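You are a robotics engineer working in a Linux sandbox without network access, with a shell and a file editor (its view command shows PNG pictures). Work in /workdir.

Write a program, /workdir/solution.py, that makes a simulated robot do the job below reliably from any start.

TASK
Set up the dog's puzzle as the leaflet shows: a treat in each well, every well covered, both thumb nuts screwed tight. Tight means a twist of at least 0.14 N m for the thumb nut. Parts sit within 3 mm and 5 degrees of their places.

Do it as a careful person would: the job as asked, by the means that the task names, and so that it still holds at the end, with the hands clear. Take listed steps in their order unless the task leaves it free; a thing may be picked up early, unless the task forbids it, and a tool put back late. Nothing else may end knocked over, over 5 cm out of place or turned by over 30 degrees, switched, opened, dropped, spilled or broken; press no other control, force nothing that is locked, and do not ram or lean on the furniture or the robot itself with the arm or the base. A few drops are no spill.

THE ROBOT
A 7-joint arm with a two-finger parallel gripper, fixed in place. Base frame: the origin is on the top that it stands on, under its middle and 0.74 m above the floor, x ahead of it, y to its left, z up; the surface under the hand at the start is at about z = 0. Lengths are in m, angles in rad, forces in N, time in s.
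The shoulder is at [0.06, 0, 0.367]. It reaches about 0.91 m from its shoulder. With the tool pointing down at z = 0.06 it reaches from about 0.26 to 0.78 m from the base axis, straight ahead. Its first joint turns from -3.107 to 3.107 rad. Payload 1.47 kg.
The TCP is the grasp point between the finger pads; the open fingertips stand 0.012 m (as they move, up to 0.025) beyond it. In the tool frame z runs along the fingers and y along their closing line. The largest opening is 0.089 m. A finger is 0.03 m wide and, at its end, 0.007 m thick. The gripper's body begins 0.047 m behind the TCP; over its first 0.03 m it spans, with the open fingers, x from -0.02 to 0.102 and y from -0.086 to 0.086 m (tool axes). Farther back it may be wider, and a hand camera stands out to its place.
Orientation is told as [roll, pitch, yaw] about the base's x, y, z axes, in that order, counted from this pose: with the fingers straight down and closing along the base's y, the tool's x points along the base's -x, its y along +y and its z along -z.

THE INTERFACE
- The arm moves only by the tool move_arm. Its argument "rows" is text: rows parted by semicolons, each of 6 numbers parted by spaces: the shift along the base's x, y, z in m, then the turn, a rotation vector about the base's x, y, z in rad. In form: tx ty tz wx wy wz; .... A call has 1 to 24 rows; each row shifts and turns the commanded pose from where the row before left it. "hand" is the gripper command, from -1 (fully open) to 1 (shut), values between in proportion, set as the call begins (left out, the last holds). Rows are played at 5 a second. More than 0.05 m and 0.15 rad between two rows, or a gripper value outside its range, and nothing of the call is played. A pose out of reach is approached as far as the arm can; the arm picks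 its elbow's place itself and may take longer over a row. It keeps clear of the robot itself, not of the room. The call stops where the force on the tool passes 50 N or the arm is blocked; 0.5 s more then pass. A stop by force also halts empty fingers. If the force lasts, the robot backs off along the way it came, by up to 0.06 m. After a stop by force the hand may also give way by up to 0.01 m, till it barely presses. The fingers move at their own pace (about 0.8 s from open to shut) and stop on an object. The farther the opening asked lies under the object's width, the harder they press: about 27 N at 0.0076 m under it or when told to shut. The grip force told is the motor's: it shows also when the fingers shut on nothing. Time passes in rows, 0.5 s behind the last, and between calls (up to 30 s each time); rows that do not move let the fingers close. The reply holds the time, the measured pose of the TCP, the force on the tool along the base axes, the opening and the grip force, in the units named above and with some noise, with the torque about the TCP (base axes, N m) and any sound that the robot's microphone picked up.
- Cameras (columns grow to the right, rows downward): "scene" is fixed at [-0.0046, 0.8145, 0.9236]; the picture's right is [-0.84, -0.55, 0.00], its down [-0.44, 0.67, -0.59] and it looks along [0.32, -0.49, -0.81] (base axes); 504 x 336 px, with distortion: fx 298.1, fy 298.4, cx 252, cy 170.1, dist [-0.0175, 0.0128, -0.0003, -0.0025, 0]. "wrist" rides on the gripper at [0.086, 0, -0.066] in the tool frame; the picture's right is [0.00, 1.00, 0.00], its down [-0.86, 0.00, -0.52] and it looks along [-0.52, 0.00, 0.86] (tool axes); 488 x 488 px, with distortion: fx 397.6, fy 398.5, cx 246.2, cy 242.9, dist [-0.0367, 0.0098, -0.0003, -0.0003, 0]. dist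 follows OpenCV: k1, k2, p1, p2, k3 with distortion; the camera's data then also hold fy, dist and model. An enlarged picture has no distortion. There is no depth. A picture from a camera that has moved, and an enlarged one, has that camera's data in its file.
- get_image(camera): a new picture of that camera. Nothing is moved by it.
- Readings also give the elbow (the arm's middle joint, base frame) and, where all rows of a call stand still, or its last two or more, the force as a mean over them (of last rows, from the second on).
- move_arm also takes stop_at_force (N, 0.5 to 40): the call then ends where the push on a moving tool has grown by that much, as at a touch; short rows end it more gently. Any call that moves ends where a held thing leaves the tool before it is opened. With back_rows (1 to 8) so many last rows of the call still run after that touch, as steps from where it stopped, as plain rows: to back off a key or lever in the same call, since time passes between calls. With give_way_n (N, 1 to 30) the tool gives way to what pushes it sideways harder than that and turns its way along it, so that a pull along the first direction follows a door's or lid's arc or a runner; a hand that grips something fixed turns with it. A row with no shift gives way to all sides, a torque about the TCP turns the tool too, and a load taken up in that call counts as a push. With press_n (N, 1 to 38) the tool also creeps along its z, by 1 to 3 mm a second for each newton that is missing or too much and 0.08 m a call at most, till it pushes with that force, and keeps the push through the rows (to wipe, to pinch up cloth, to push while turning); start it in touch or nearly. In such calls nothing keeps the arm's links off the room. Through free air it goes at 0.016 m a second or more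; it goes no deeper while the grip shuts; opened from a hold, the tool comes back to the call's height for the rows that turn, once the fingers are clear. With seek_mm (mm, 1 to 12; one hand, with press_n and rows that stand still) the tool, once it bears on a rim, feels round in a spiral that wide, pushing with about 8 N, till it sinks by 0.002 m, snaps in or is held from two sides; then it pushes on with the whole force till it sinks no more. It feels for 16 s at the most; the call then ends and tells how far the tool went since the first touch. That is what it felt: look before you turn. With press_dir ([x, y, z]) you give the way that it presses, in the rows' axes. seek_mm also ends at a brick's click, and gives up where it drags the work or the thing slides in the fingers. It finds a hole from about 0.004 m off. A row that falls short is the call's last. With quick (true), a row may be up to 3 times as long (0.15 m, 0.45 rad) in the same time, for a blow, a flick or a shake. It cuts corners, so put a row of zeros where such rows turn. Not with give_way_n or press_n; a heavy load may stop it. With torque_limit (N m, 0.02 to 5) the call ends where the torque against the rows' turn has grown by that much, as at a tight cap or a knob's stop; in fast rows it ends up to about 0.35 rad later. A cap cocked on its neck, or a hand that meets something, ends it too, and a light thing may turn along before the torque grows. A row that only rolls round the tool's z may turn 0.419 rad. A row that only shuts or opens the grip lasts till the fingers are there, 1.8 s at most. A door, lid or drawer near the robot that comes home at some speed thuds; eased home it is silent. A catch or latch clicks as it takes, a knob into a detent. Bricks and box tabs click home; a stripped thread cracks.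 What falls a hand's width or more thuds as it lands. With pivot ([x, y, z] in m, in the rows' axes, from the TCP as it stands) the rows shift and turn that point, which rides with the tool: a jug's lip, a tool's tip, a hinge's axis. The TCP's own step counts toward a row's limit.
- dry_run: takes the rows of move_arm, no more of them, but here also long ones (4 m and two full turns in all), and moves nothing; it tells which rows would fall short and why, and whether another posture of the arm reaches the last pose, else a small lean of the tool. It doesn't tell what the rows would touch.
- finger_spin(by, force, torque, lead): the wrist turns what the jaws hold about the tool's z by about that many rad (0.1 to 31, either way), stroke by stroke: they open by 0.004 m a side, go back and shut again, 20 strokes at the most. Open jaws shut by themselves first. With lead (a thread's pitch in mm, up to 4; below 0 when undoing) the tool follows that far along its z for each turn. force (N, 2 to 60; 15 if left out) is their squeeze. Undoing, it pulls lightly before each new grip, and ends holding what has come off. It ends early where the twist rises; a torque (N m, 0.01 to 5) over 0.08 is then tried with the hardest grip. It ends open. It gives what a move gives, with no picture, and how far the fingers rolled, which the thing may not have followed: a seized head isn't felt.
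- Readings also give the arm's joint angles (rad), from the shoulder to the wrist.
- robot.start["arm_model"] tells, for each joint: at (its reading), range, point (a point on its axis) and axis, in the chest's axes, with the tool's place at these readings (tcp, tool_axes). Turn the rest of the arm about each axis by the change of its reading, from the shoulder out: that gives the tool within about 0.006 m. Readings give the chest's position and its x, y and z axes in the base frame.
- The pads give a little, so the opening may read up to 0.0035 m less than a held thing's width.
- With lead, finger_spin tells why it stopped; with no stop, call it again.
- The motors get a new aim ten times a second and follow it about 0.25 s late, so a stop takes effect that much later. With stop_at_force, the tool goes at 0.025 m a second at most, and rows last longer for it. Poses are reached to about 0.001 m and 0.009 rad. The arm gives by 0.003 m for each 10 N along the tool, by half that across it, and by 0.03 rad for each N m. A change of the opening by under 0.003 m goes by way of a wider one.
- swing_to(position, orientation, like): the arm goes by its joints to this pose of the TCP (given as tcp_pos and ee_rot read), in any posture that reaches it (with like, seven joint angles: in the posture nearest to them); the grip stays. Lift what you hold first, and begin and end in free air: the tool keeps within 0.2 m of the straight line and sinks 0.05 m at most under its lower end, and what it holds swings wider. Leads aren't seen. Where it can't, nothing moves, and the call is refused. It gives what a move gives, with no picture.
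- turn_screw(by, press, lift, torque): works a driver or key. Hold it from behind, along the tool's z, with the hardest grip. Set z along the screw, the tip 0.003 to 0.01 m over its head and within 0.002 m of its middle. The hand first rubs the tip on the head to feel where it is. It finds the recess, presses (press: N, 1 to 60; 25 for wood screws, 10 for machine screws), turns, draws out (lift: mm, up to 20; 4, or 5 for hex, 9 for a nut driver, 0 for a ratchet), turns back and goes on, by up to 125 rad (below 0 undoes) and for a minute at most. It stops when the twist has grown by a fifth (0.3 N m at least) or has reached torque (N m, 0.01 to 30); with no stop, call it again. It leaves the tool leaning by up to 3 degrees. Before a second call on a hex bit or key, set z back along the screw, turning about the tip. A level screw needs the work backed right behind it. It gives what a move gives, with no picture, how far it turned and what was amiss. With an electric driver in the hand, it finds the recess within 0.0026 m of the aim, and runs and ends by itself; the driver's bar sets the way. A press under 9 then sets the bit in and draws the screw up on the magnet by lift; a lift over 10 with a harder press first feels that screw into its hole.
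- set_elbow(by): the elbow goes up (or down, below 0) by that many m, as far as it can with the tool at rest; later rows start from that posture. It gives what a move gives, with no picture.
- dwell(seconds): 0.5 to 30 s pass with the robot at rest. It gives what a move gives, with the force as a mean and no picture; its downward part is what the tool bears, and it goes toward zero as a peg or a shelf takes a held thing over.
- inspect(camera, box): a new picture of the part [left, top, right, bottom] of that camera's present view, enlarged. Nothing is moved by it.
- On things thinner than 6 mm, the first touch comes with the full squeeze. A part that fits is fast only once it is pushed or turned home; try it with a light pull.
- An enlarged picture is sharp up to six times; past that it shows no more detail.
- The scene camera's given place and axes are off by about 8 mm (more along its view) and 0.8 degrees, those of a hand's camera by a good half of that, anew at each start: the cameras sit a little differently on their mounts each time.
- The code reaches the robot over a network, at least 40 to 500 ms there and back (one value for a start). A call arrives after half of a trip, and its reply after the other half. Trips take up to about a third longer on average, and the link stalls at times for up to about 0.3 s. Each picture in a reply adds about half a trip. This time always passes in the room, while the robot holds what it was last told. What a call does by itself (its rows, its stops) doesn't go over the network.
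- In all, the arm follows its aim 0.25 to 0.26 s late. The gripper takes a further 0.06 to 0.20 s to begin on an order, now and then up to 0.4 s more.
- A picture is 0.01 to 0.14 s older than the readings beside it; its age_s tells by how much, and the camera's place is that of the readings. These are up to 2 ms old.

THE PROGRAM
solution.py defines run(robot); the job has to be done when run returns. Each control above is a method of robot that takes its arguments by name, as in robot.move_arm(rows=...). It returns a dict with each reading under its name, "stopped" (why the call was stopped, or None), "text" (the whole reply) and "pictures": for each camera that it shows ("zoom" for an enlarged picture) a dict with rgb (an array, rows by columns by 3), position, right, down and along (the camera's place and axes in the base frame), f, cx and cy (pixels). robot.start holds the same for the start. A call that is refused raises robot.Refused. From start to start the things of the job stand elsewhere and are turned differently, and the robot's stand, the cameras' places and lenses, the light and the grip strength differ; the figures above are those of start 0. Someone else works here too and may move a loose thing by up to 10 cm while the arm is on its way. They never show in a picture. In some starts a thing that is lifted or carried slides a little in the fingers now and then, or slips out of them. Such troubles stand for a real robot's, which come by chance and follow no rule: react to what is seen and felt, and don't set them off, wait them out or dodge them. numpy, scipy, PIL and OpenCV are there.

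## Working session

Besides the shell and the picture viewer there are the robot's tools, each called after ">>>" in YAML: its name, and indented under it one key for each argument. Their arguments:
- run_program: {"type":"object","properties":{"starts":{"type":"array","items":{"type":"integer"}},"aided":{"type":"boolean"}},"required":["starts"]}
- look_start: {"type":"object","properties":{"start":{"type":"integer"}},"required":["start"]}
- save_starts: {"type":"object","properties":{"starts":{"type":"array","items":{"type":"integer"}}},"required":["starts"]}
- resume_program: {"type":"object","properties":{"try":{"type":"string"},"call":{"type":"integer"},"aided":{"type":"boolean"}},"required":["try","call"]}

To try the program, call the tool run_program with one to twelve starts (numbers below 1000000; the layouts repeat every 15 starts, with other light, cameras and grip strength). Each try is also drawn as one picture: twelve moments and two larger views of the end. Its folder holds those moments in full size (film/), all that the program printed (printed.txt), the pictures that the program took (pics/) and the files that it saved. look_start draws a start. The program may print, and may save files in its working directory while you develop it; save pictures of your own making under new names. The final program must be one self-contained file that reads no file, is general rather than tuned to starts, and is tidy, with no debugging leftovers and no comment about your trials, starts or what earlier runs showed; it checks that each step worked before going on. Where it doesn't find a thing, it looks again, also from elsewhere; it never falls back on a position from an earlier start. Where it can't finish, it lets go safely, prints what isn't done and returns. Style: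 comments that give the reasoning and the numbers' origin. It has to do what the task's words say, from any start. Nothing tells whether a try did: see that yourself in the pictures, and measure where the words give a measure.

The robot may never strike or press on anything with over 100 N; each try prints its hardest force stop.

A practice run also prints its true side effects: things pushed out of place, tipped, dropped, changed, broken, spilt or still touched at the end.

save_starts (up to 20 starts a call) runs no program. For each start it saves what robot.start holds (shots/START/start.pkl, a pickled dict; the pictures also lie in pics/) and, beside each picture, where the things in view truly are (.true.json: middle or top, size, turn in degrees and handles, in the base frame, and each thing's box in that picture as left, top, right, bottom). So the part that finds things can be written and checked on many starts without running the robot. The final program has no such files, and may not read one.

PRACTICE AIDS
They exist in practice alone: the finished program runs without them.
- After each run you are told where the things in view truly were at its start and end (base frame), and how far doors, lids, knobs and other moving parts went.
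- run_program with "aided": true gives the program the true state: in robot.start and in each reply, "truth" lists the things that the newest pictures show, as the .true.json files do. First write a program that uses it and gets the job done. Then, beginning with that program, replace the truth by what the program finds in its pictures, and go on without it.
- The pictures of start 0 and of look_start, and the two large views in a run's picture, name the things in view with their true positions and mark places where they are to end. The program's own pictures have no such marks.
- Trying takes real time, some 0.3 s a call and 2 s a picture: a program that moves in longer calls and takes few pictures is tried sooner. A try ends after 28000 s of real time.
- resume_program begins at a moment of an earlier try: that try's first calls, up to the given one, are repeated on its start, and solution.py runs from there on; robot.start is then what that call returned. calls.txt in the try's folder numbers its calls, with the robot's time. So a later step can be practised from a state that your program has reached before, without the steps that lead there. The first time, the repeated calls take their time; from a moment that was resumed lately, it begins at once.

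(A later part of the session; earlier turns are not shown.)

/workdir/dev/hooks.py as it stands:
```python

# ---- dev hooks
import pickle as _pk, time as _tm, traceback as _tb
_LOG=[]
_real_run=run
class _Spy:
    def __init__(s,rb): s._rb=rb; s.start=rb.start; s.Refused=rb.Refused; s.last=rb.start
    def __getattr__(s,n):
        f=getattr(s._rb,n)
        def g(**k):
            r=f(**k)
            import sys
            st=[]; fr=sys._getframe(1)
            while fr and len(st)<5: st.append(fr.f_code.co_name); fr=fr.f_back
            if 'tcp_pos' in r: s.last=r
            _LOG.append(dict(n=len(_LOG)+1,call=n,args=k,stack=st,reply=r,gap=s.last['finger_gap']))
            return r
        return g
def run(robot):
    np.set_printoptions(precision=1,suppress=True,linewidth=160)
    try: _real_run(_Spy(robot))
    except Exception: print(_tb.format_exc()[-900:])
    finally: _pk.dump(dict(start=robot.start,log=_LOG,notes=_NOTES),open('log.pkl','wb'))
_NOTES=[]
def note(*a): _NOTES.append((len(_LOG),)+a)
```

```bash
cd /workdir && ls && cat mk.sh && wc -l src/*.py dev/*.py && cat src/0*.py src/1_geometry.py
```

```text
__pycache__
dev
mk.sh
my
pics
runs
shots
solution.py
src
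start0
#!/bin/bash
cd /workdir
if [ "$1" = dev ]; then cat src/*.py $2 dev/hooks.py > solution.py; else cat src/*.py | grep -v '^ *note(' > solution.py; fi
python3 -m py_compile solution.py
  284 src/1_geometry.py
  400 src/2_vision.py
  237 src/3_motion.py
   59 dev/ba_board.py
   58 dev/ba_parts.py
   21 dev/col.py
   27 dev/e1.py
   29 dev/e2.py
   22 dev/e3.py
   25 dev/e4.py
   27 dev/e5.py
   16 dev/e6.py
   10 dev/e7.py
   24 dev/geo.py
   25 dev/hooks.py
   21 dev/kin.py
   45 dev/lib0.py
   12 dev/mont.py
   22 dev/obst.py
 1364 total
"""Sets up the dog's puzzle in the order of its leaflet.

The leaflet's steps: a treat into each of the five wells; a slider in at the middle of the
channel and along to the left; the other one along to the right; the bone block between them;
a swing cover onto each stud; a thumb nut onto each stud, screwed tight.

Everything is found with the hand's camera, by fitting models of the parts to its pictures.
Lengths are in m, angles in rad and forces in N; a pose is a 4 x 4 matrix.
"""
import itertools
from dataclasses import dataclass

import cv2
import numpy as np
from scipy import ndimage
from scipy.spatial.transform import Rotation


class Setback(Exception):
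    """A step did not work; it can be tried again."""


class Stuck(Exception):
    """The job cannot be taken further."""


# ------------------------------------------------------------------------------------ poses

def pose(place=(0, 0, 0), yaw=0.0, lean=0.0, roll=0.0):
    result = np.eye(4)
    result[:3, :3] = Rotation.from_euler("xyz", [roll, lean, yaw]).as_matrix()
    result[:3, 3] = place
    return result


DOWN = np.diag([-1.0, 1.0, -1.0, 1.0])  # the tool's axes when ee_rot reads zero


def tool_pose(place, yaw, lean=0.0, roll=0.0):
    """The lean is about the fingers' closing line; above zero it raises the camera's side."""
    return pose(place, yaw, lean, roll) @ DOWN


def twist(six):
    """The pose made of a shift and a rotation vector."""
    result = pose(six[:3])
    result[:3, :3] = Rotation.from_rotvec(six[3:]).as_matrix()
    return result


def inverse(frame):
    return np.linalg.inv(frame)


def moved(frame, points):
    return np.asarray(points) @ frame[:3, :3].T + frame[:3, 3]


def raised(frame, height):
    return pose((0, 0, height)) @ frame


def backed(tool, distance):
    """The tool pose drawn back along its fingers."""
    return tool @ pose((0, 0, -distance))


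def turn_between(first, second):
    return Rotation.from_matrix(second[:3, :3] @ first[:3, :3].T).as_rotvec()


def apart(first, second):
    """The horizontal distance between two poses."""
    return np.linalg.norm(first[:2, 3] - second[:2, 3])


def yaw_of(frame):
    return np.arctan2(frame[1, 0], frame[0, 0])


def tilt_of(frame):
    return np.arccos(np.clip(frame[2, 2], -1, 1))


def wrap(angle, period=2 * np.pi):
    return (angle + period / 2) % period - period / 2


# ----------------------------------------------------------------------------------- shapes
# The sizes of the board, the parts and the leaflet were measured in enlarged pictures taken
# from several sides. A solid is the convex hull of its corners.

def disc(radius, z, x=0.0, y=0.0, corners=32):
    angles = np.linspace(0, 2 * np.pi, corners, endpoint=False)
    return np.c_[x + radius * np.cos(angles), y + radius * np.sin(angles), np.full(corners, z)]


def turned(profile, x=0.0, y=0.0, corners=32):
    """A round solid from its (radius, height) pairs."""
    return np.vstack([disc(radius, z, x, y, corners) for radius, z in profile])


def cuboid(xs, ys, zs):
    return np.array(list(itertools.product(xs, ys, zs)), float)


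def knob(foot, top):
    return turned([(0.012, foot), (0.012, top - 0.0025), (0.0095, top)])


def bone(half_length, half_width, radius, waist, foot, top):
    """A bar with two round lobes at either end."""
    profile = [(radius, foot), (radius, top - 0.002), (radius - 0.002, top)]
    return [cuboid((-half_length, half_length), (-waist, waist), (foot, top - 0.001))] + [
        turned(profile, i * half_length, j * half_width, 16) for i in (-1, 1) for j in (-1, 1)]


@dataclass(eq=False)
class Kind:
    """A kind of part. Its frame lies in the middle of its foot, under the place to grip."""
    name: str
    base: list        # solids that the fingers stay above
    handle: list      # solids that the fingers take
    round: bool       # whether the handle can be taken from any side
    symmetry: float   # the turn after which it looks the same; 0 for any turn
    tip: float        # the fingertips' height over its foot when it is taken for fitting
    hue: tuple        # in degrees, once the picture is balanced on the table's green
    saturation: float  # the least

    def __post_init__(self):
        self.solids = self.base + self.handle
        self.corners = np.vstack(self.solids)
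        self.height = self.corners[:, 2].max()
        self.handle_foot = min(solid[:, 2].min() for solid in self.handle)

    def width(self, direction):
        """The handle's width along a direction given in the part's own frame."""
        return np.ptp(np.vstack(self.handle) @ direction)


# A treat is taken by its upper half, so that it hangs into the well before it is let go.
TREAT = Kind("treat", [], bone(0.0133, 0.0049, 0.0056, 0.0057, 0, 0.016),
             False, np.pi, 0.007, (11, 30), 0.36)
# On the slider and the block the fingertips stay over the channel's lips, 10.6 mm high.
SLIDER = Kind("slider", [np.vstack([cuboid((-0.031, 0.031), (-0.0265, 0.0265), (0, 0.0045)),
                                    cuboid((-0.0275, 0.0275), (-0.030, 0.030), (0, 0.0045))])],
              [knob(0.0045, 0.027)], True, np.pi, 0.0125, (195, 240), 0.25)
BLOCK = Kind("bone block", [cuboid((-0.033, 0.033), (-0.030, 0.030), (0, 0.009))],
             bone(0.019, 0.006, 0.0066, 0.007, 0.009, 0.031), False, np.pi, 0.014, (42, 58), 0.6)
COVER_ARM = 0.065  # from the cover's knob to its eye
COVER = Kind("swing cover", [turned([(0.030, 0), (0.030, 0.007)]),
                             turned([(0.015, 0), (0.015, 0.007)], COVER_ARM),
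                             cuboid((0.025, 0.058), (-0.011, 0.011), (0, 0.007))],
             [knob(0.007, 0.029)], True, 2 * np.pi, 0.011, (17, 33), 0.42)
NUT = Kind("thumb nut", [], [turned([(0.015, 0), (0.015, 0.014), (0.013, 0.016)])],
           True, 0, 0.003, (-15, 12), 0.36)
KINDS = (TREAT, SLIDER, BLOCK, COVER, NUT)


@dataclass(eq=False)
class Thing:
    kind: Kind
    pose: np.ndarray
    match: float = 1.0  # how well its model covered its patch of colour, 0 to 1


# The board's frame is on the table under its middle: x runs along the channel, to the right as
# the leaflet draws it, and y towards the studs.
BOARD_X, BOARD_Y = 0.130, 0.085
DECK = 0.0315        # the level of the wells' rims, on which all covers lie
RAIL = 0.0421        # the top of the channel's rails and lips
RAIL_BACK = -0.001   # where the rails' half of the board ends
CHANNEL_Y, CHANNEL_END, CHANNEL_HALF = -0.043, 0.100, 0.031
LIP_START, LIP_HALF = 0.034, 0.0257
WELL_RADIUS, WELL_FLOOR = 0.0243, 0.010
WELLS = [(-0.068, CHANNEL_Y), (0.0, CHANNEL_Y), (0.068, CHANNEL_Y), (-0.040, 0.042), (0.040, 0.042)]
STUDS = [(-0.105, 0.042), (0.105, 0.042)]
STUD_SHOULDER, STUD_TOP = 0.0395, 0.0498

BOARD_SOLIDS = [
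    cuboid((-BOARD_X, BOARD_X), (-BOARD_Y, BOARD_Y), (0, DECK)),
    cuboid((-BOARD_X, BOARD_X), (-BOARD_Y, CHANNEL_Y - LIP_HALF), (DECK, RAIL)),
    cuboid((-BOARD_X, BOARD_X), (CHANNEL_Y + LIP_HALF, RAIL_BACK), (DECK, RAIL)),
    cuboid((-BOARD_X, -CHANNEL_END), (-BOARD_Y, RAIL_BACK), (DECK, RAIL)),
    cuboid((CHANNEL_END, BOARD_X), (-BOARD_Y, RAIL_BACK), (DECK, RAIL)),
] + [turned([(0.006, DECK), (0.006, STUD_SHOULDER), (0.003, STUD_TOP)], x, y, 8) for x, y in STUDS]


def along_edges(segments, spacing):
    """Points along straight edges, with the edges' directions."""
    points, directions = [], []
    for start, end in np.asarray(segments, float):
        length = np.linalg.norm(end - start)
        count = int(np.ceil(length / spacing))
        points.append(start + np.outer((np.arange(count) + 0.5) / count, end - start))
        directions.append(np.tile((end - start) / length, (count, 1)))
    return np.vstack(points), np.vstack(directions)


def board_edges():
    """The edges that show from above: the wells' rims, the outline and the channel."""
    segments = [((-BOARD_X, y, z), (BOARD_X, y, z))
                for y, z in ((BOARD_Y, DECK), (RAIL_BACK, RAIL), (-BOARD_Y, RAIL))]
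    for x, y in WELLS:
        rim = disc(WELL_RADIUS, DECK, x, y, 48)
        segments += zip(rim, np.roll(rim, -1, axis=0))
    for side in (-1, 1):
        x, end = side * BOARD_X, side * CHANNEL_END
        segments += [((x, 0.012, DECK), (x, BOARD_Y, DECK)),
                     ((x, -BOARD_Y, RAIL), (x, RAIL_BACK, RAIL)),
                     ((end, CHANNEL_Y - LIP_HALF, RAIL), (end, CHANNEL_Y + LIP_HALF, RAIL))]
        segments += [((side * LIP_START, y, RAIL), (end, y, RAIL))
                     for y in (CHANNEL_Y - LIP_HALF, CHANNEL_Y + LIP_HALF)]
    return along_edges(segments, 0.004)


BOARD_EDGES = board_edges()

# The leaflet's frame is in the middle of its front edge on the table, with y to its back. Its
# sheet leans back by 30 degrees over a flat foot; LEAFLET_SHEET has y up the sheet.
LEAFLET_HALF, LEAFLET_LENGTH, LEAFLET_DEPTH = 0.210, 0.306, 0.193
LEAFLET_SHEET = pose(roll=np.radians(60))


@dataclass(eq=False)
class Slot:
    """A place on the board, in its frame, where the leaflet wants a part."""
    name: str
    kind: Kind
    pose: np.ndarray
    filled: bool = False


def leaflet_steps():
    sides = (("left", -1), ("right", 1))
    names = ("front left", "front middle", "front right", "back left", "back right")
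    return ([Slot(f"treat in the {name} well", TREAT, pose((x, y, WELL_FLOOR)))
             for name, (x, y) in zip(names, WELLS)]
            + [Slot(f"{name} slider", SLIDER, pose((*WELLS[1 + side], DECK))) for name, side in sides]
            + [Slot("bone block", BLOCK, pose((*WELLS[1], DECK)))]
            + [Slot(f"{name} swing cover", COVER, pose((*well, DECK), np.pi * (side < 0)))
               for (name, side), well in zip(sides, WELLS[3:])]
            + [Slot(f"{name} thumb nut", NUT, pose((*stud, STUD_SHOULDER)))
               for (name, _), stud in zip(sides, STUDS)])


# ------------------------------------------------------------------------------ robot's shape
SHOULDER = np.array([0.06, 0.0, 0.367])
FULL_GAP = 0.0888
FINGER_HALF = 0.015
CAMERA_PLACE = np.array([0.086, 0.0, -0.066])  # in the tool's frame
CAMERA_AXIS = np.array([-0.5176, 0.0, 0.8557])
STRAIGHT_DOWN = 0.544  # the lean at which the camera looks straight down


def tip_reach(gap):
    """How far the fingertips stand beyond the TCP, as felt by touching the table."""
    return np.interp(gap, [0, 0.022, 0.034, 0.045, 0.067, FULL_GAP],
                     [0.0246, 0.0252, 0.0247, 0.0238, 0.0196, 0.0123])


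def finger_solids(gap):
    """Both fingers in the tool's frame: the thin end, the thick part and the links."""
    tip, half = tip_reach(gap), gap / 2
    steps = ((0.007, tip - 0.017, tip), (0.016, -0.030, tip - 0.017),
             (0.026, -0.047, -0.030), (0.042, -0.090, -0.047))
    return [cuboid((-FINGER_HALF, FINGER_HALF), (side * half, side * (half + thick)), (top, end))
            for side in (-1, 1) for thick, top, end in steps]


HAND_SOLIDS = [
    cuboid((-0.021, 0.021), (-0.052, 0.052), (-0.080, -0.047)),  # the body's front
    cuboid((-0.036, 0.036), (-0.052, 0.052), (-0.135, -0.080)),  # the body's back
    cuboid((-0.064, -0.036), (-0.020, 0.020), (-0.135, -0.078)),  # the box on its side
    cuboid((0.066, 0.104), (-0.014, 0.014), (-0.088, -0.047)),  # the camera
    cuboid((0.036, 0.075), (-0.006, 0.006), (-0.115, -0.075)),  # the camera's stalk
]
STAND_SOLIDS = [
    cuboid((-0.155, 0.130), (-0.130, 0.225), (0.070, 0.100)),  # the plate under the arm
    cuboid((-0.105, 0.105), (-0.105, 0.105), (0.0, 0.070)),  # its foot
    cuboid((0.0, 0.120), (-0.060, 0.060), (0.100, 0.430)),  # the arm's column
    cuboid((-0.165, -0.075), (0.125, 0.215), (0.100, 1.5)),  # the mast
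]
cat: 'src/0*.py': No such file or directory
```

```bash
cd /workdir && cat src/2_vision.py
```

```text
# ----------------------------------------------------------------------------------- vision
TABLE_GREEN = np.array([0.82, 1.0, 0.80])  # the table's colour in neutral light
WOOD_HUE = (30, 44)


class Camera:
    """What is learnt about the hand's camera during the job."""

    def __init__(self, start):
        given = camera_pose(start["pictures"]["wrist"])
        self.given_mount = inverse(reading_pose(start)) @ given
        self.error = np.eye(4)  # from its given pose to its true one
        self.gains = np.ones(3)

    @property
    def mount(self):
        return self.given_mount @ self.error

    def balance(self, views):
        """Takes out the colour cast, by the table that fills much of these views."""
        pixels = np.vstack([view.rgb[::4, ::4].reshape(-1, 3) for view in views]).astype(float)
        red, green, blue = pixels.T
        table = pixels[(green > 0.545 * (red + blue)) & (green > 0.98 * red) & (green > 50)]
        if len(table):
            colour = np.median(table, axis=0)
            self.gains = TABLE_GREEN / colour * colour[1]
        for view in views:
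            view.develop()


def reading_pose(reply):
    roll, pitch, yaw = reply["ee_rot"]
    return tool_pose(reply["tcp_pos"], yaw, pitch, roll)


def camera_pose(picture):
    result = pose(picture["position"])
    axes = np.array([picture["right"], picture["down"], picture["along"]]).T
    result[:3, :3] = Rotation.from_matrix(axes).as_matrix()
    return result


class View:
    """One picture of the hand's camera."""

    def __init__(self, picture, camera, gap):
        self.camera, self.gap = camera, gap
        self.rgb = np.asarray(picture["rgb"])
        self.shape = self.rgb.shape[:2]
        self.given = camera_pose(picture)
        self.tool = self.given @ inverse(camera.given_mount)
        self.focal = np.array([picture["f"], picture.get("fy", picture["f"])])
        # cx and cy count from the picture's corner, array indices from a pixel's middle.
        self.centre = np.array([picture["cx"], picture["cy"]]) - 0.5
        self.dist = np.array(picture.get("dist", np.zeros(5)), float)
        self.develop()

    def develop(self):
        smooth = cv2.GaussianBlur((self.rgb * self.camera.gains).astype(np.float32), (0, 0), 0.8)
        hue, self.saturation, self.value = cv2.split(cv2.cvtColor(smooth, cv2.COLOR_RGB2HSV))
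        self.hue = (hue + 90) % 360 - 90
        red, green, blue = cv2.split(smooth)
        self.table = (green > 0.545 * (red + blue) + 1) & (np.abs(red - blue) < 0.2 * green)
        # Shares of colour ignore shadows; the offsets keep the grain of dark pixels down.
        self.chroma = smooth / (smooth.sum(axis=2, keepdims=True) + 20)
        self.log = np.log(smooth + 10)

    @property
    def pose(self):
        return self.given @ self.camera.error

    def pixels(self, points):
        """Where points given in the camera's frame show."""
        x, y = np.clip(points[:, :2] / np.maximum(points[:, 2:], 0.005), -3, 3).T
        k1, k2, p1, p2, k3 = self.dist
        r2 = np.minimum(x * x + y * y, 1.5)  # beyond the picture the lens model does not hold
        radial = 1 + r2 * (k1 + r2 * (k2 + r2 * k3))
        bent = np.c_[x * radial + 2 * p1 * x * y + p2 * (r2 + 2 * x * x),
                     y * radial + 2 * p2 * x * y + p1 * (r2 + 2 * y * y)]
        return bent * self.focal + self.centre

    def project(self, points):
        return self.pixels(moved(inverse(self.pose), points))

    def on_level(self, pixels, z):
        """The points at height z that these pixels show."""
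        flat = (np.reshape(pixels, (-1, 1, 2)) - self.centre) / self.focal
        flat = cv2.undistortPoints(flat, np.eye(3), self.dist)[:, 0]
        rays = np.c_[flat, np.ones(len(flat))] @ self.pose[:3, :3].T
        eye = self.pose[:3, 3]
        return eye + rays * ((z - eye[2]) / np.minimum(rays[:, 2:], -0.05))

    def read(self, layer, pixels, outside=0):
        """A layer's values at these pixels."""
        columns, rows = np.round(pixels).astype(int).T
        inside = (rows >= 0) & (rows < self.shape[0]) & (columns >= 0) & (columns < self.shape[1])
        return np.where(inside, layer[rows * inside, columns * inside], outside)

    def paint(self, solids, frame=np.eye(4), grow=0):
        """The pixels that these solids cover, with a rim of so many more."""
        mask = np.zeros(self.shape, np.uint8)
        to_camera = inverse(self.pose) @ frame
        for solid in solids:
            corners = moved(to_camera, solid)
            if corners[:, 2].max() > 0.02:
                hull = cv2.convexHull(np.round(self.pixels(corners) * 8).astype(np.int32))
                cv2.fillConvexPoly(mask, hull, 1, shift=3)
        return grown(mask, grow)

    def fingers(self, grow=5):
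        return self.paint(finger_solids(self.gap), self.tool, grow)

    def coloured(self, hue, saturation):
        return ((self.hue > hue[0]) & (self.hue < hue[1]) & (self.saturation > saturation)
                & (self.value > 14))

    def table_top(self):
        """The table with whatever stands on it: the hull of its green."""
        green = cv2.erode(self.table.astype(np.uint8), np.ones((5, 5), np.uint8))
        _, labels, stats, _ = cv2.connectedComponentsWithStats(green)
        areas = stats[1:, cv2.CC_STAT_AREA]
        mask = np.zeros(self.shape, np.uint8)
        if len(areas) and areas.max() > 500:
            large = np.isin(labels, 1 + np.flatnonzero(areas > 0.05 * areas.max()))
            cv2.fillConvexPoly(mask, cv2.convexHull(cv2.findNonZero(large.astype(np.uint8))), 1)
        return grown(mask, 4)


def grown(mask, by):
    kernel = cv2.getStructuringElement(cv2.MORPH_ELLIPSE, (2 * by + 1, 2 * by + 1))
    return cv2.dilate(mask.astype(np.uint8), kernel) > 0


def patches(mask, least):
    """The connected patches of a mask, the largest first, without thin fringes of colour."""
    opened = cv2.morphologyEx(mask.astype(np.uint8), cv2.MORPH_OPEN, np.ones((3, 3), np.uint8))
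    _, labels, stats, _ = cv2.connectedComponentsWithStats(opened)
    areas = stats[1:, cv2.CC_STAT_AREA]
    return [labels == 1 + index for index in np.argsort(-areas) if areas[index] >= least]


def centroid(mask):
    moments = cv2.moments(mask.astype(np.uint8), binaryImage=True)
    return np.array([moments["m10"], moments["m01"]]) / max(moments["m00"], 1)


def outline(view, solids, to_camera):
    """Points on the outline of joined solids, with directions that run round it clockwise."""
    seen = [view.pixels(moved(to_camera, solid)).astype(np.float32) for solid in solids]
    orders = [cv2.convexHull(pixels, returnPoints=False).ravel() for pixels in seen]
    points, directions = [], []
    for index, (solid, order) in enumerate(zip(solids, orders)):
        spots, ways = along_edges(list(zip(solid[order], solid[np.roll(order, -1)])), 0.002)
        pixels = view.pixels(moved(to_camera, spots))
        free = np.ones(len(spots), bool)
        for other in range(len(solids)):
            if other != index:
                hull = seen[other][orders[other]]
                free &= [cv2.pointPolygonTest(hull, tuple(pixel), True) < -1.5 for pixel in pixels]
        points.append(spots[free])
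        directions.append(ways[free])
    return np.vstack(points), np.vstack(directions)


class Sight:
    """A model's edges as looked for in one view, leaving out the hidden pixels."""

    def __init__(self, view, hidden):
        self.view, self.hidden = view, hidden

    def edges(self, to_camera):
        return BOARD_EDGES

    def contrast(self, pixels):
        """How strong an edge is between each two samples across the model's edge."""
        return np.linalg.norm(self.steps(self.view.log, pixels), axis=-1)

    @staticmethod
    def samples(layer, pixels):
        pixels = pixels.astype(np.float32)
        return cv2.remap(layer, pixels[..., 0], pixels[..., 1], cv2.INTER_LINEAR,
                         borderMode=cv2.BORDER_REPLICATE)

    def steps(self, layer, pixels):
        values = self.samples(layer, pixels)
        return values[:, 8:] - values[:, :-8]

    def match(self, to_camera, reach):
        """Searches across the edges for their image, as far as reach (m) to either side.

        Gives the model's points, the pixels found for them, the normals there, and which
        of the points have a clear edge.
        """
        view = self.view
        points, directions = self.edges(to_camera)
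        near = moved(to_camera, points)
        pixels = view.pixels(near)
        along = view.pixels(moved(to_camera, points + 1e-4 * directions)) - pixels
        along /= np.linalg.norm(along, axis=1, keepdims=True) + 1e-12
        normals = np.c_[along[:, 1], -along[:, 0]]
        shown = (near[:, 2] > 0.03) & ~view.read(self.hidden, pixels, True).astype(bool)
        shown &= np.all((pixels > 3) & (pixels < np.array(view.shape[::-1]) - 4), axis=1)
        points, pixels, normals = points[shown], pixels[shown], normals[shown]
        if not len(points):
            return points, pixels, normals, np.zeros(0, bool)
        span = max(2.5, reach * view.focal[0] / np.median(near[shown, 2]))
        offsets = np.arange(-span - 1, span + 1.01, 0.25)  # a step spans 8 samples, or 2 pixels
        strength = self.contrast(pixels[:, None] + offsets[:, None] * normals[:, None])
        offsets = offsets[4:-4]
        # Among edges of like strength the nearest is the likeliest.
        best = (strength * (1 - 0.4 * (offsets / span) ** 2)).argmax(axis=1)
        found = pixels + offsets[best, None] * normals
        clear = (strength[np.arange(len(best)), best] > 0.06) & (best > 0) & (best < len(offsets) - 1)
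        return points, found, normals, clear & ~view.read(self.hidden, found, True).astype(bool)


class PartSight(Sight):
    """A part's outline, which is where its own colour ends."""

    def __init__(self, view, hidden, kind):
        super().__init__(view, hidden)
        self.kind = kind
        self.colour = None

    def edges(self, to_camera):
        view = self.view
        if self.colour is None:
            own = view.paint(self.kind.solids, view.pose @ to_camera) & ~self.hidden
            own &= view.coloured(self.kind.hue, self.kind.saturation)
            self.colour = np.median(view.chroma[own], axis=0) if own.any() else np.full(3, np.nan)
        return outline(view, self.kind.solids, to_camera)

    def contrast(self, pixels):
        unlike = np.linalg.norm(self.samples(self.view.chroma, pixels) - self.colour, axis=-1)
        return np.nan_to_num(4 * (unlike[:, 8:] - unlike[:, :-8]))


@dataclass
class Fit:
    values: np.ndarray
    share: float    # of the edge points in view that lie on an edge in the picture
    misfit: float   # their mean distance from it, in pixels, each counted as 2 at the most


def refine(sights, to_camera, spread, reaches):
    """Fits values so that the edges of to_camera(values, view) fall on those in the views.

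    The values start at zero and are held to it by their spread. Each round searches less far.
    """
    spread = np.asarray(spread, float)
    values, errors, total = np.zeros(len(spread)), np.zeros(0), 0
    for reach in reaches:
        matches = [sight.match(to_camera(values, sight.view), reach) for sight in sights]
        total = sum(len(clear) for *_, clear in matches)

        def distances(trial):
            return np.concatenate([
                ((sight.view.pixels(moved(to_camera(trial, sight.view), points[clear]))
                  - found[clear]) * normals[clear]).sum(axis=1)
                for sight, (points, found, normals, clear) in zip(sights, matches)])

        scale = max(0.6, 500 * reach)  # pixels; matches further off than this count little
        for _ in range(4):
            errors = distances(values)
            slopes = np.array([(distances(values + 1e-5 * unit) - errors) / 1e-5
                               for unit in np.eye(len(values))])
            # Neighbouring points err alike, so each counts as if it were off by 2 pixels.
            weights = 1 / (1 + (errors / scale) ** 2) / 2.0 ** 2
            values = values - np.linalg.solve(
                (slopes * weights) @ slopes.T + np.diag(spread ** -2),
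                (slopes * weights) @ errors + values / spread ** 2)
        errors = np.abs(distances(values))
    total = max(total, 12)  # a handful of points proves nothing
    return Fit(values, (errors < 1.3).sum() / total,
               (np.minimum(errors, 2).sum() + 2 * (total - len(errors))) / total)


def shifted(frame, values):
    """A frame after a shift along the base's axes and a turn about its own origin."""
    result = twist(np.r_[0, 0, 0, values[3:6]]) @ frame
    result[:3, 3] = frame[:3, 3] + values[:3]
    return result


def fit_pose(sights, guess, spread, reaches):
    """Refines a pose in the base frame; spread holds for its shift and its turn."""
    fit = refine(sights, lambda values, view: inverse(view.pose) @ shifted(guess, values),
                 spread, reaches)
    return shifted(guess, fit.values), fit


FIXED = 1e-5  # the spread of a value that is known


def flat(shift, turn, height=FIXED):
    """The spread of a thing that lies level."""
    return [shift, shift, height, FIXED, FIXED, turn]


def rough_pose(view, patch, kind, z, hidden):
    """The level pose at height z in which a part best covers a patch."""
    middle = centroid(patch)
    height = z + kind.height / 3
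    start = view.on_level(middle, height)[0]
    best = Thing(kind, pose(start), 0.0)
    for yaw in np.arange(0, kind.symmetry, np.pi / 18) if kind.symmetry else [0.0]:
        frame = pose((*start[:2], z), yaw)
        for _ in range(2):
            drawn = view.paint(kind.solids, frame) & ~hidden
            if drawn.any():
                frame[:2, 3] += (start - view.on_level(centroid(drawn), height)[0])[:2]
        drawn = view.paint(kind.solids, frame) & ~hidden
        match = (drawn & patch).sum() / (drawn | patch).sum()
        if match > best.match:
            best = Thing(kind, frame, match)
    return best


def spot_parts(view, hidden):
    """The parts that lie on the table in this view, roughly placed."""
    hidden = hidden | view.fingers()
    allowed = view.table_top() & ~hidden
    things = []
    for kind in KINDS:
        for patch in patches(view.coloured(kind.hue, kind.saturation) & allowed, 25):
            place = view.on_level(centroid(patch), 0.01)[0]
            size = view.paint(kind.solids, pose((*place[:2], 0))).sum()
            if 0.3 * size < patch.sum() < 1.8 * size:
                thing = rough_pose(view, patch, kind, 0.0, hidden)
                thing.match *= min(1.0, patch.sum() / (0.7 * size))  # less if partly hidden
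                things.append(thing)
    return [thing for thing in things if thing.match > 0.3]


def board_patch(view, hidden):
    """The largest patch of wood on the table, or None."""
    wood = view.coloured(WOOD_HUE, 0.36) & view.table_top() & ~hidden
    found = patches(wood, 1500)
    return found[0] if found else None


def find_leaflet(views):
    """The leaflet's pose: where a sheet of paper stands behind a strip of bare table."""
    across = np.linspace(-0.195, 0.195, 9)
    up = np.linspace(0.015, 0.29, 6)
    sheet = moved(LEAFLET_SHEET, [(x, y, 0) for x in across for y in up])
    beside = moved(LEAFLET_SHEET, [(side * 0.232, y, 0) for side in (-1, 1) for y in up])
    before = np.array([(x, -0.018, 0) for x in np.linspace(-0.22, 0.22, 13)])
    layers = []
    for view in views:
        paper = (view.saturation < 0.17) & ~view.table & (view.value > 0.85 * table_value(view))
        # Closing the mask fills the drawings in.
        paper = cv2.morphologyEx(paper.astype(np.uint8), cv2.MORPH_CLOSE, np.ones((9, 9), np.uint8))
        seen = ~view.fingers()
        layers.append([cv2.GaussianBlur(((2.0 * mask - 1) * seen).astype(np.float32), (0, 0), 3)
                       for mask in (paper, view.table)])

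    def scores(trials):
        x, y, yaw = (column[:, None] for column in trials.T)
        total = np.zeros(len(trials))
        for points, layer, sign in ((sheet, 0, 1), (beside, 0, -1), (before, 1, 1.5)):
            placed = np.stack([x + np.cos(yaw) * points[:, 0] - np.sin(yaw) * points[:, 1],
                               y + np.sin(yaw) * points[:, 0] + np.cos(yaw) * points[:, 1],
                               0 * x + points[:, 2]], axis=-1).reshape(-1, 3)
            for view, both in zip(views, layers):
                votes = view.read(both[layer], view.project(placed))
                total += sign * votes.reshape(len(trials), -1).sum(axis=1)
        return total

    # It stands within the arm's reach and faces the robot, give or take 50 degrees.
    trials = np.array([(*around_shoulder(bearing, radius, 0)[:2], bearing - np.pi / 2 + facing)
                       for radius in np.arange(0.3, 0.85, 0.03)
                       for bearing in np.arange(-1.9, 1.9, 0.045 / radius)
                       for facing in np.arange(-0.9, 0.91, 0.15)])
    trials = trials[np.argsort(-scores(trials))[:25]]
    for step in (0.016, 0.008, 0.004, 0.002):
        moves = cuboid(*[(-1, 0, 1)] * 3) * (step, step, 4 * step)
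        trials = (trials[:, None] + moves).reshape(-1, 3)
        votes = scores(trials)
        trials = trials[np.argsort(-votes)[:25]]
    x, y, yaw = trials[0]
    return pose((x, y, 0), yaw), votes.max() / len(sheet)


def table_value(view):
    return np.median(view.value[view.table]) if view.table.any() else np.inf


def around_shoulder(bearing, radius, z):
    return np.array([SHOULDER[0] + radius * np.cos(bearing), radius * np.sin(bearing), z])


def bearing_of(place):
    return np.arctan2(place[1], place[0] - SHOULDER[0])


def radius_of(place):
    return np.hypot(place[0] - SHOULDER[0], place[1])
```

```bash
cd /workdir && cat src/3_motion.py dev/hooks.py dev/e7.py dev/mont.py
```

```text
# ----------------------------------------------------------------------------------- motion
# The last joint is in the middle of its range when the camera is on the hand's far side, and at
# its end 3.05 rad from there. This "swivel" is kept within less, as the elbow shifts it a little.
MOST_SWIVEL = 2.7
# Upper arm and forearm add up to 0.649 m; some bend is kept.
MOST_STRETCH = 0.643


def to_polar(tool):
    """A tool pose as bearing, radius, height, swivel, lean and roll."""
    roll, lean, yaw = Rotation.from_matrix((tool @ DOWN)[:3, :3]).as_euler("xyz")
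    place = tool[:3, 3]
    bearing = bearing_of(place)
    return np.array([bearing, radius_of(place), place[2], wrap(yaw - bearing - np.pi), lean, roll])


def from_polar(polar):
    bearing, radius, z, swivel, lean, roll = polar
    return tool_pose(around_shoulder(bearing, radius, z), bearing + np.pi + swivel, lean, roll)


def swivel_of(tool):
    return to_polar(tool)[3]


def wrist_of(tool):
    """The wrist lies 0.247 m behind the TCP and 0.076 m to the side, towards the shoulder."""
    behind = backed(tool, 0.247)[:3, 3]
    inward = SHOULDER - behind
    inward -= tool[:3, 2] * (inward @ tool[:3, 2])
    return behind + 0.076 * inward / np.linalg.norm(inward)


def within_reach(tool):
    return np.linalg.norm(wrist_of(tool) - SHOULDER) < MOST_STRETCH


def box_points(solids, spacing):
    """Points over the faces of the solids' bounding boxes."""
    points = []
    for solid in solids:
        low, high = solid.min(axis=0), solid.max(axis=0)
        grid = cuboid(*[np.linspace(a, b, int(np.ceil((b - a) / spacing)) + 1) for a, b in zip(low, high)])
        points.append(grid[np.any(np.isclose(grid, low) | np.isclose(grid, high), axis=1)])
    return np.vstack(points)


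def hand_points(gap, load=None):
    """The hand's surface in the tool's frame, with that of a thing that it holds."""
    points = [box_points(finger_solids(gap), 0.012), box_points(HAND_SOLIDS, 0.022)]
    if load:
        points += [moved(load.pose, solid) for solid in load.kind.solids]
    return np.vstack(points)


class Obstacles:
    """Boxes to keep clear of, each with a margin of its own."""

    def __init__(self):
        self.boxes = []

    def add(self, solids, frame, margin):
        for solid in solids:
            low, high = solid.min(axis=0), solid.max(axis=0)
            self.boxes.append((inverse(frame @ pose((low + high) / 2)), (high - low) / 2, margin))

    def distance(self, points, radii=0.0):
        """The least room between balls at these points and the boxes, up to 0.05 m."""
        middle = points.mean(axis=0)
        extent = np.linalg.norm(points - middle, axis=1).max() + np.max(radii)
        least = 0.05
        for to_box, half, margin in self.boxes:
            if np.linalg.norm(np.maximum(np.abs(moved(to_box, middle)) - half, 0)) < extent + 0.07:
                beyond = np.abs(moved(to_box, points)) - half
                gaps = np.linalg.norm(np.maximum(beyond, 0), axis=1) + np.minimum(beyond.max(axis=1), 0)
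                least = min(least, (gaps - radii).min() - margin)
        return least

    def clearance(self, tool, hand):
        """The room left round the hand, the wrist and the forearm's lower end."""
        wrist = wrist_of(tool)
        forearm = SHOULDER + (0, 0, 0.1) - wrist  # the elbow is above the shoulder
        balls = [backed(tool, back)[:3, 3] for back in (0.16, 0.20, 0.24, 0.27)]
        balls += [wrist, wrist + 0.25 * forearm * (radius_of(wrist) > 0.3)]
        return min(self.distance(moved(tool, hand)), self.distance(np.array(balls), 0.052))


def eased(start, end, length, turn):
    """Steps from start to end that begin and end gently and keep within a row's limits."""
    count = int(np.ceil(1.5 * max(length / 0.045, turn / 0.135))) + 1
    shares = np.arange(1, count + 1) / count
    return [start + (end - start) * share for share in shares ** 2 * (3 - 2 * shares)]


def polar_path(corners):
    """Tool poses along legs that are straight in polar terms, so that they go round the robot."""
    path = []
    for start, end in zip(corners, corners[1:]):
        change = np.abs(end - start)
        length = np.linalg.norm([change[0] * max(start[1], end[1]), change[1], change[2]])
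        turn = np.linalg.norm([end[0] + end[3] - start[0] - start[3], change[4], change[5]])
        if length > 1e-4 or turn > 1e-3:
            path += [from_polar(polar) for polar in eased(start, end, length, turn)]
    return path


def straight_path(start, end, step):
    """Tool poses on the straight line, at most step apart."""
    shift, turn = end[:3, 3] - start[:3, 3], turn_between(start, end)
    count = int(max(1, np.ceil(np.linalg.norm(shift) / step), np.ceil(np.linalg.norm(turn) / 0.1)))
    return [shifted(start, np.r_[shift, turn] * (index + 1) / count) for index in range(count)]


def as_rows(start, path):
    rows = [np.r_[end[:3, 3] - begin[:3, 3], turn_between(begin, end)]
            for begin, end in zip([start] + path, path)]
    return "; ".join(" ".join(f"{number:.6f}" for number in row) for row in rows)


class Arm:
    """Moves the arm to absolute poses.

    Rows count from the commanded pose, which the robot does not tell. The joints go in steps
    of 0.1 degrees, so the measured pose scatters round it by half a millimetre. It is therefore
    followed here by adding up the rows, and drawn to the running mean of the readings.
    """

    def __init__(self, robot):
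        self.robot = robot
        self.take(robot.start)

    def take(self, reply):
        """Starts afresh from a reading, after a call that chose its own way."""
        self.reply = reply
        self.aim = self.tool
        self.readings = 1
        return reply

    @property
    def tool(self):
        return reading_pose(self.reply)

    @property
    def gap(self):
        return self.reply["finger_gap"]

    @property
    def polar(self):
        """The commanded pose; near the last joint's ends its reading tells the swivel's side."""
        polar = to_polar(self.aim)
        if abs(polar[3]) > 2.0 and polar[3] * self.reply["joint angles"][6] > 0:
            polar[3] -= 2 * np.pi * np.sign(polar[3])
        return polar

    def follow(self, path, **options):
        """Plays a path; gives the reason if it was cut short."""
        for first in range(0, len(path), 24):
            part = path[first:first + 24]
            self.reply = self.robot.move_arm(rows=as_rows(self.aim, part), **options)
            options.pop("hand", None)
            stopped = self.reply["stopped"]
            error = np.r_[self.tool[:3, 3] - part[-1][:3, 3], turn_between(part[-1], self.tool)]
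            if stopped and "as far along as the tool got" in stopped:
                self.aim = nearest_on([self.aim] + part, self.tool[:3, 3])
            elif stopped or np.linalg.norm(error[:3]) > 0.004 or np.linalg.norm(error[3:]) > 0.03:
                self.take(self.reply)
                stopped = stopped or "the arm fell short"
            else:
                self.readings = min(self.readings + 1, 6)
                self.aim = shifted(part[-1], error / self.readings)
            if stopped:
                return stopped
        return None

    def line(self, goal, step=0.02, **options):
        return self.follow(straight_path(self.aim, goal, step), **options)

    def touch(self, goal, force=3.0, step=0.001):
        """Creeps towards the goal; tells whether something was met on the way."""
        stopped = self.line(goal, step, stop_at_force=force)
        if stopped and "as much as was asked" not in stopped:
            raise Setback(stopped)
        return bool(stopped)

    def grip(self, gap):
        """Sets the fingers' opening; at zero they take hold with their full force."""
        hand = float(np.clip(1 - 2 * gap / FULL_GAP, -1, 1))
        self.reply = self.robot.move_arm(rows="0 0 0 0 0 0", hand=hand)

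    def can_follow(self, path):
        """Asks the robot, which knows its own body and its joints' ends."""
        picked = np.unique(np.linspace(0, len(path) - 1, 24).round().astype(int))
        reply = self.robot.dry_run(rows=as_rows(self.aim, [path[index] for index in picked]))
        return "fall short" not in reply["text"]

    def routes(self, goal, obstacles, hand):
        """The clear ways to a pose, the lowest and most direct first."""
        start, end = self.polar, to_polar(goal)
        # A way may be as tight as its ends are, but no tighter.
        least = min(0.004, obstacles.clearance(self.aim, hand), obstacles.clearance(goal, hand)) - 0.001
        ways = [[start, end]]
        for height, radius in itertools.product((0, 0.11, 0.14, 0.18, 0.25, 0.36), (None, 0.6, 0.4)):
            ups = [start.copy(), end.copy()]
            for corner in ups:
                corner[2] = max(start[2], end[2], height)
            if radius is None:
                ways.append([start, *ups, end])
                continue
            # Turn where there is room: drawn in from the leaflet, or out from the stand.
            for corner in ups:
                corner[1] = np.clip(corner[1], 0.33, radius)
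            ways.append([start, *ups, end])
            ways.append([start, np.r_[start[:2], ups[0][2], start[3:]], *ups,
                         np.r_[end[:2], ups[1][2], end[3:]], end])
        for corners in ways:
            path = polar_path(corners) or [goal]
            if all(within_reach(tool) and obstacles.clearance(tool, hand) >= least for tool in path):
                yield path

    def travel(self, goal, obstacles, hand, then=(), **options):
        """Goes to a pose if the poses to follow can be reached from it; tells whether it did."""
        for path in itertools.islice(self.routes(goal, obstacles, hand), 3):
            if self.can_follow(path + list(then)):
                # Two rows at rest let the arm settle before a picture is taken.
                stopped = self.follow(path + [goal] * 2, **options)
                if stopped:
                    raise Setback(stopped)
                return True
        return False


def nearest_on(path, place):
    """The pose on a path that is nearest to a place."""
    fine = [tool for start, end in zip(path, path[1:]) for tool in straight_path(start, end, 0.0001)]
    return min([path[0]] + fine, key=lambda tool: np.linalg.norm(tool[:3, 3] - place))


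# ---- dev hooks
import pickle as _pk, time as _tm, traceback as _tb
_LOG=[]
_real_run=run
class _Spy:
    def __init__(s,rb): s._rb=rb; s.start=rb.start; s.Refused=rb.Refused; s.last=rb.start
    def __getattr__(s,n):
        f=getattr(s._rb,n)
        def g(**k):
            r=f(**k)
            import sys
            st=[]; fr=sys._getframe(1)
            while fr and len(st)<5: st.append(fr.f_code.co_name); fr=fr.f_back
            if 'tcp_pos' in r: s.last=r
            _LOG.append(dict(n=len(_LOG)+1,call=n,args=k,stack=st,reply=r,gap=s.last['finger_gap']))
            return r
        return g
def run(robot):
    np.set_printoptions(precision=1,suppress=True,linewidth=160)
    try: _real_run(_Spy(robot))
    except Exception: print(_tb.format_exc()[-900:])
    finally: _pk.dump(dict(start=robot.start,log=_LOG,notes=_NOTES),open('log.pkl','wb'))
_NOTES=[]
def note(*a): _NOTES.append((len(_LOG),)+a)
def run(robot):
    arm=Arm(robot); s=arm.polar
    up=s.copy(); up[2]+=0.06
    inn=np.r_[s[0],0.4,0.46,s[3:]]
    home=np.r_[s[0],0.4,0.46,0,0,0]
    note(arm.follow(polar_path([s,up,inn,home])),arm.reply['joint angles'])
    bs=np.linspace(-1.5,1.5,5)*(-1 if s[0]>0 else 1)
    for b in bs:
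        note(arm.follow(polar_path([arm.polar,np.array([b,0.39,0.5,0,0.58,0])])+[from_polar([b,0.39,0.5,0,0.58,0])]*2),arm.reply['joint angles'])
        robot.get_image(camera='wrist')
import cv2,numpy as np
def mont(ims,cols,path,size=None,labels=None,rgb=True):
    ims=[np.ascontiguousarray(i) for i in ims]
    if size: ims=[cv2.resize(i,(size,int(size*i.shape[0]/i.shape[1])),interpolation=cv2.INTER_AREA if size<i.shape[1] else cv2.INTER_CUBIC) for i in ims]
    ims=[np.dstack([i]*3) if i.ndim==2 else i.copy() for i in ims]
    H=max(i.shape[0] for i in ims);W=max(i.shape[1] for i in ims)
    ims=[np.pad(i,((0,H-i.shape[0]),(0,W-i.shape[1]),(0,0))) for i in ims]
    if labels is not None:
        for i,l in zip(ims,labels): cv2.putText(i,str(l),(4,16),0,0.5,(255,255,0),1,cv2.LINE_AA)
    while len(ims)%cols: ims.append(ims[0]*0)
    m=np.vstack([np.hstack(ims[i:i+cols]) for i in range(0,len(ims),cols)])
    cv2.imwrite(path,m[:,:,::-1] if rgb else m)
```

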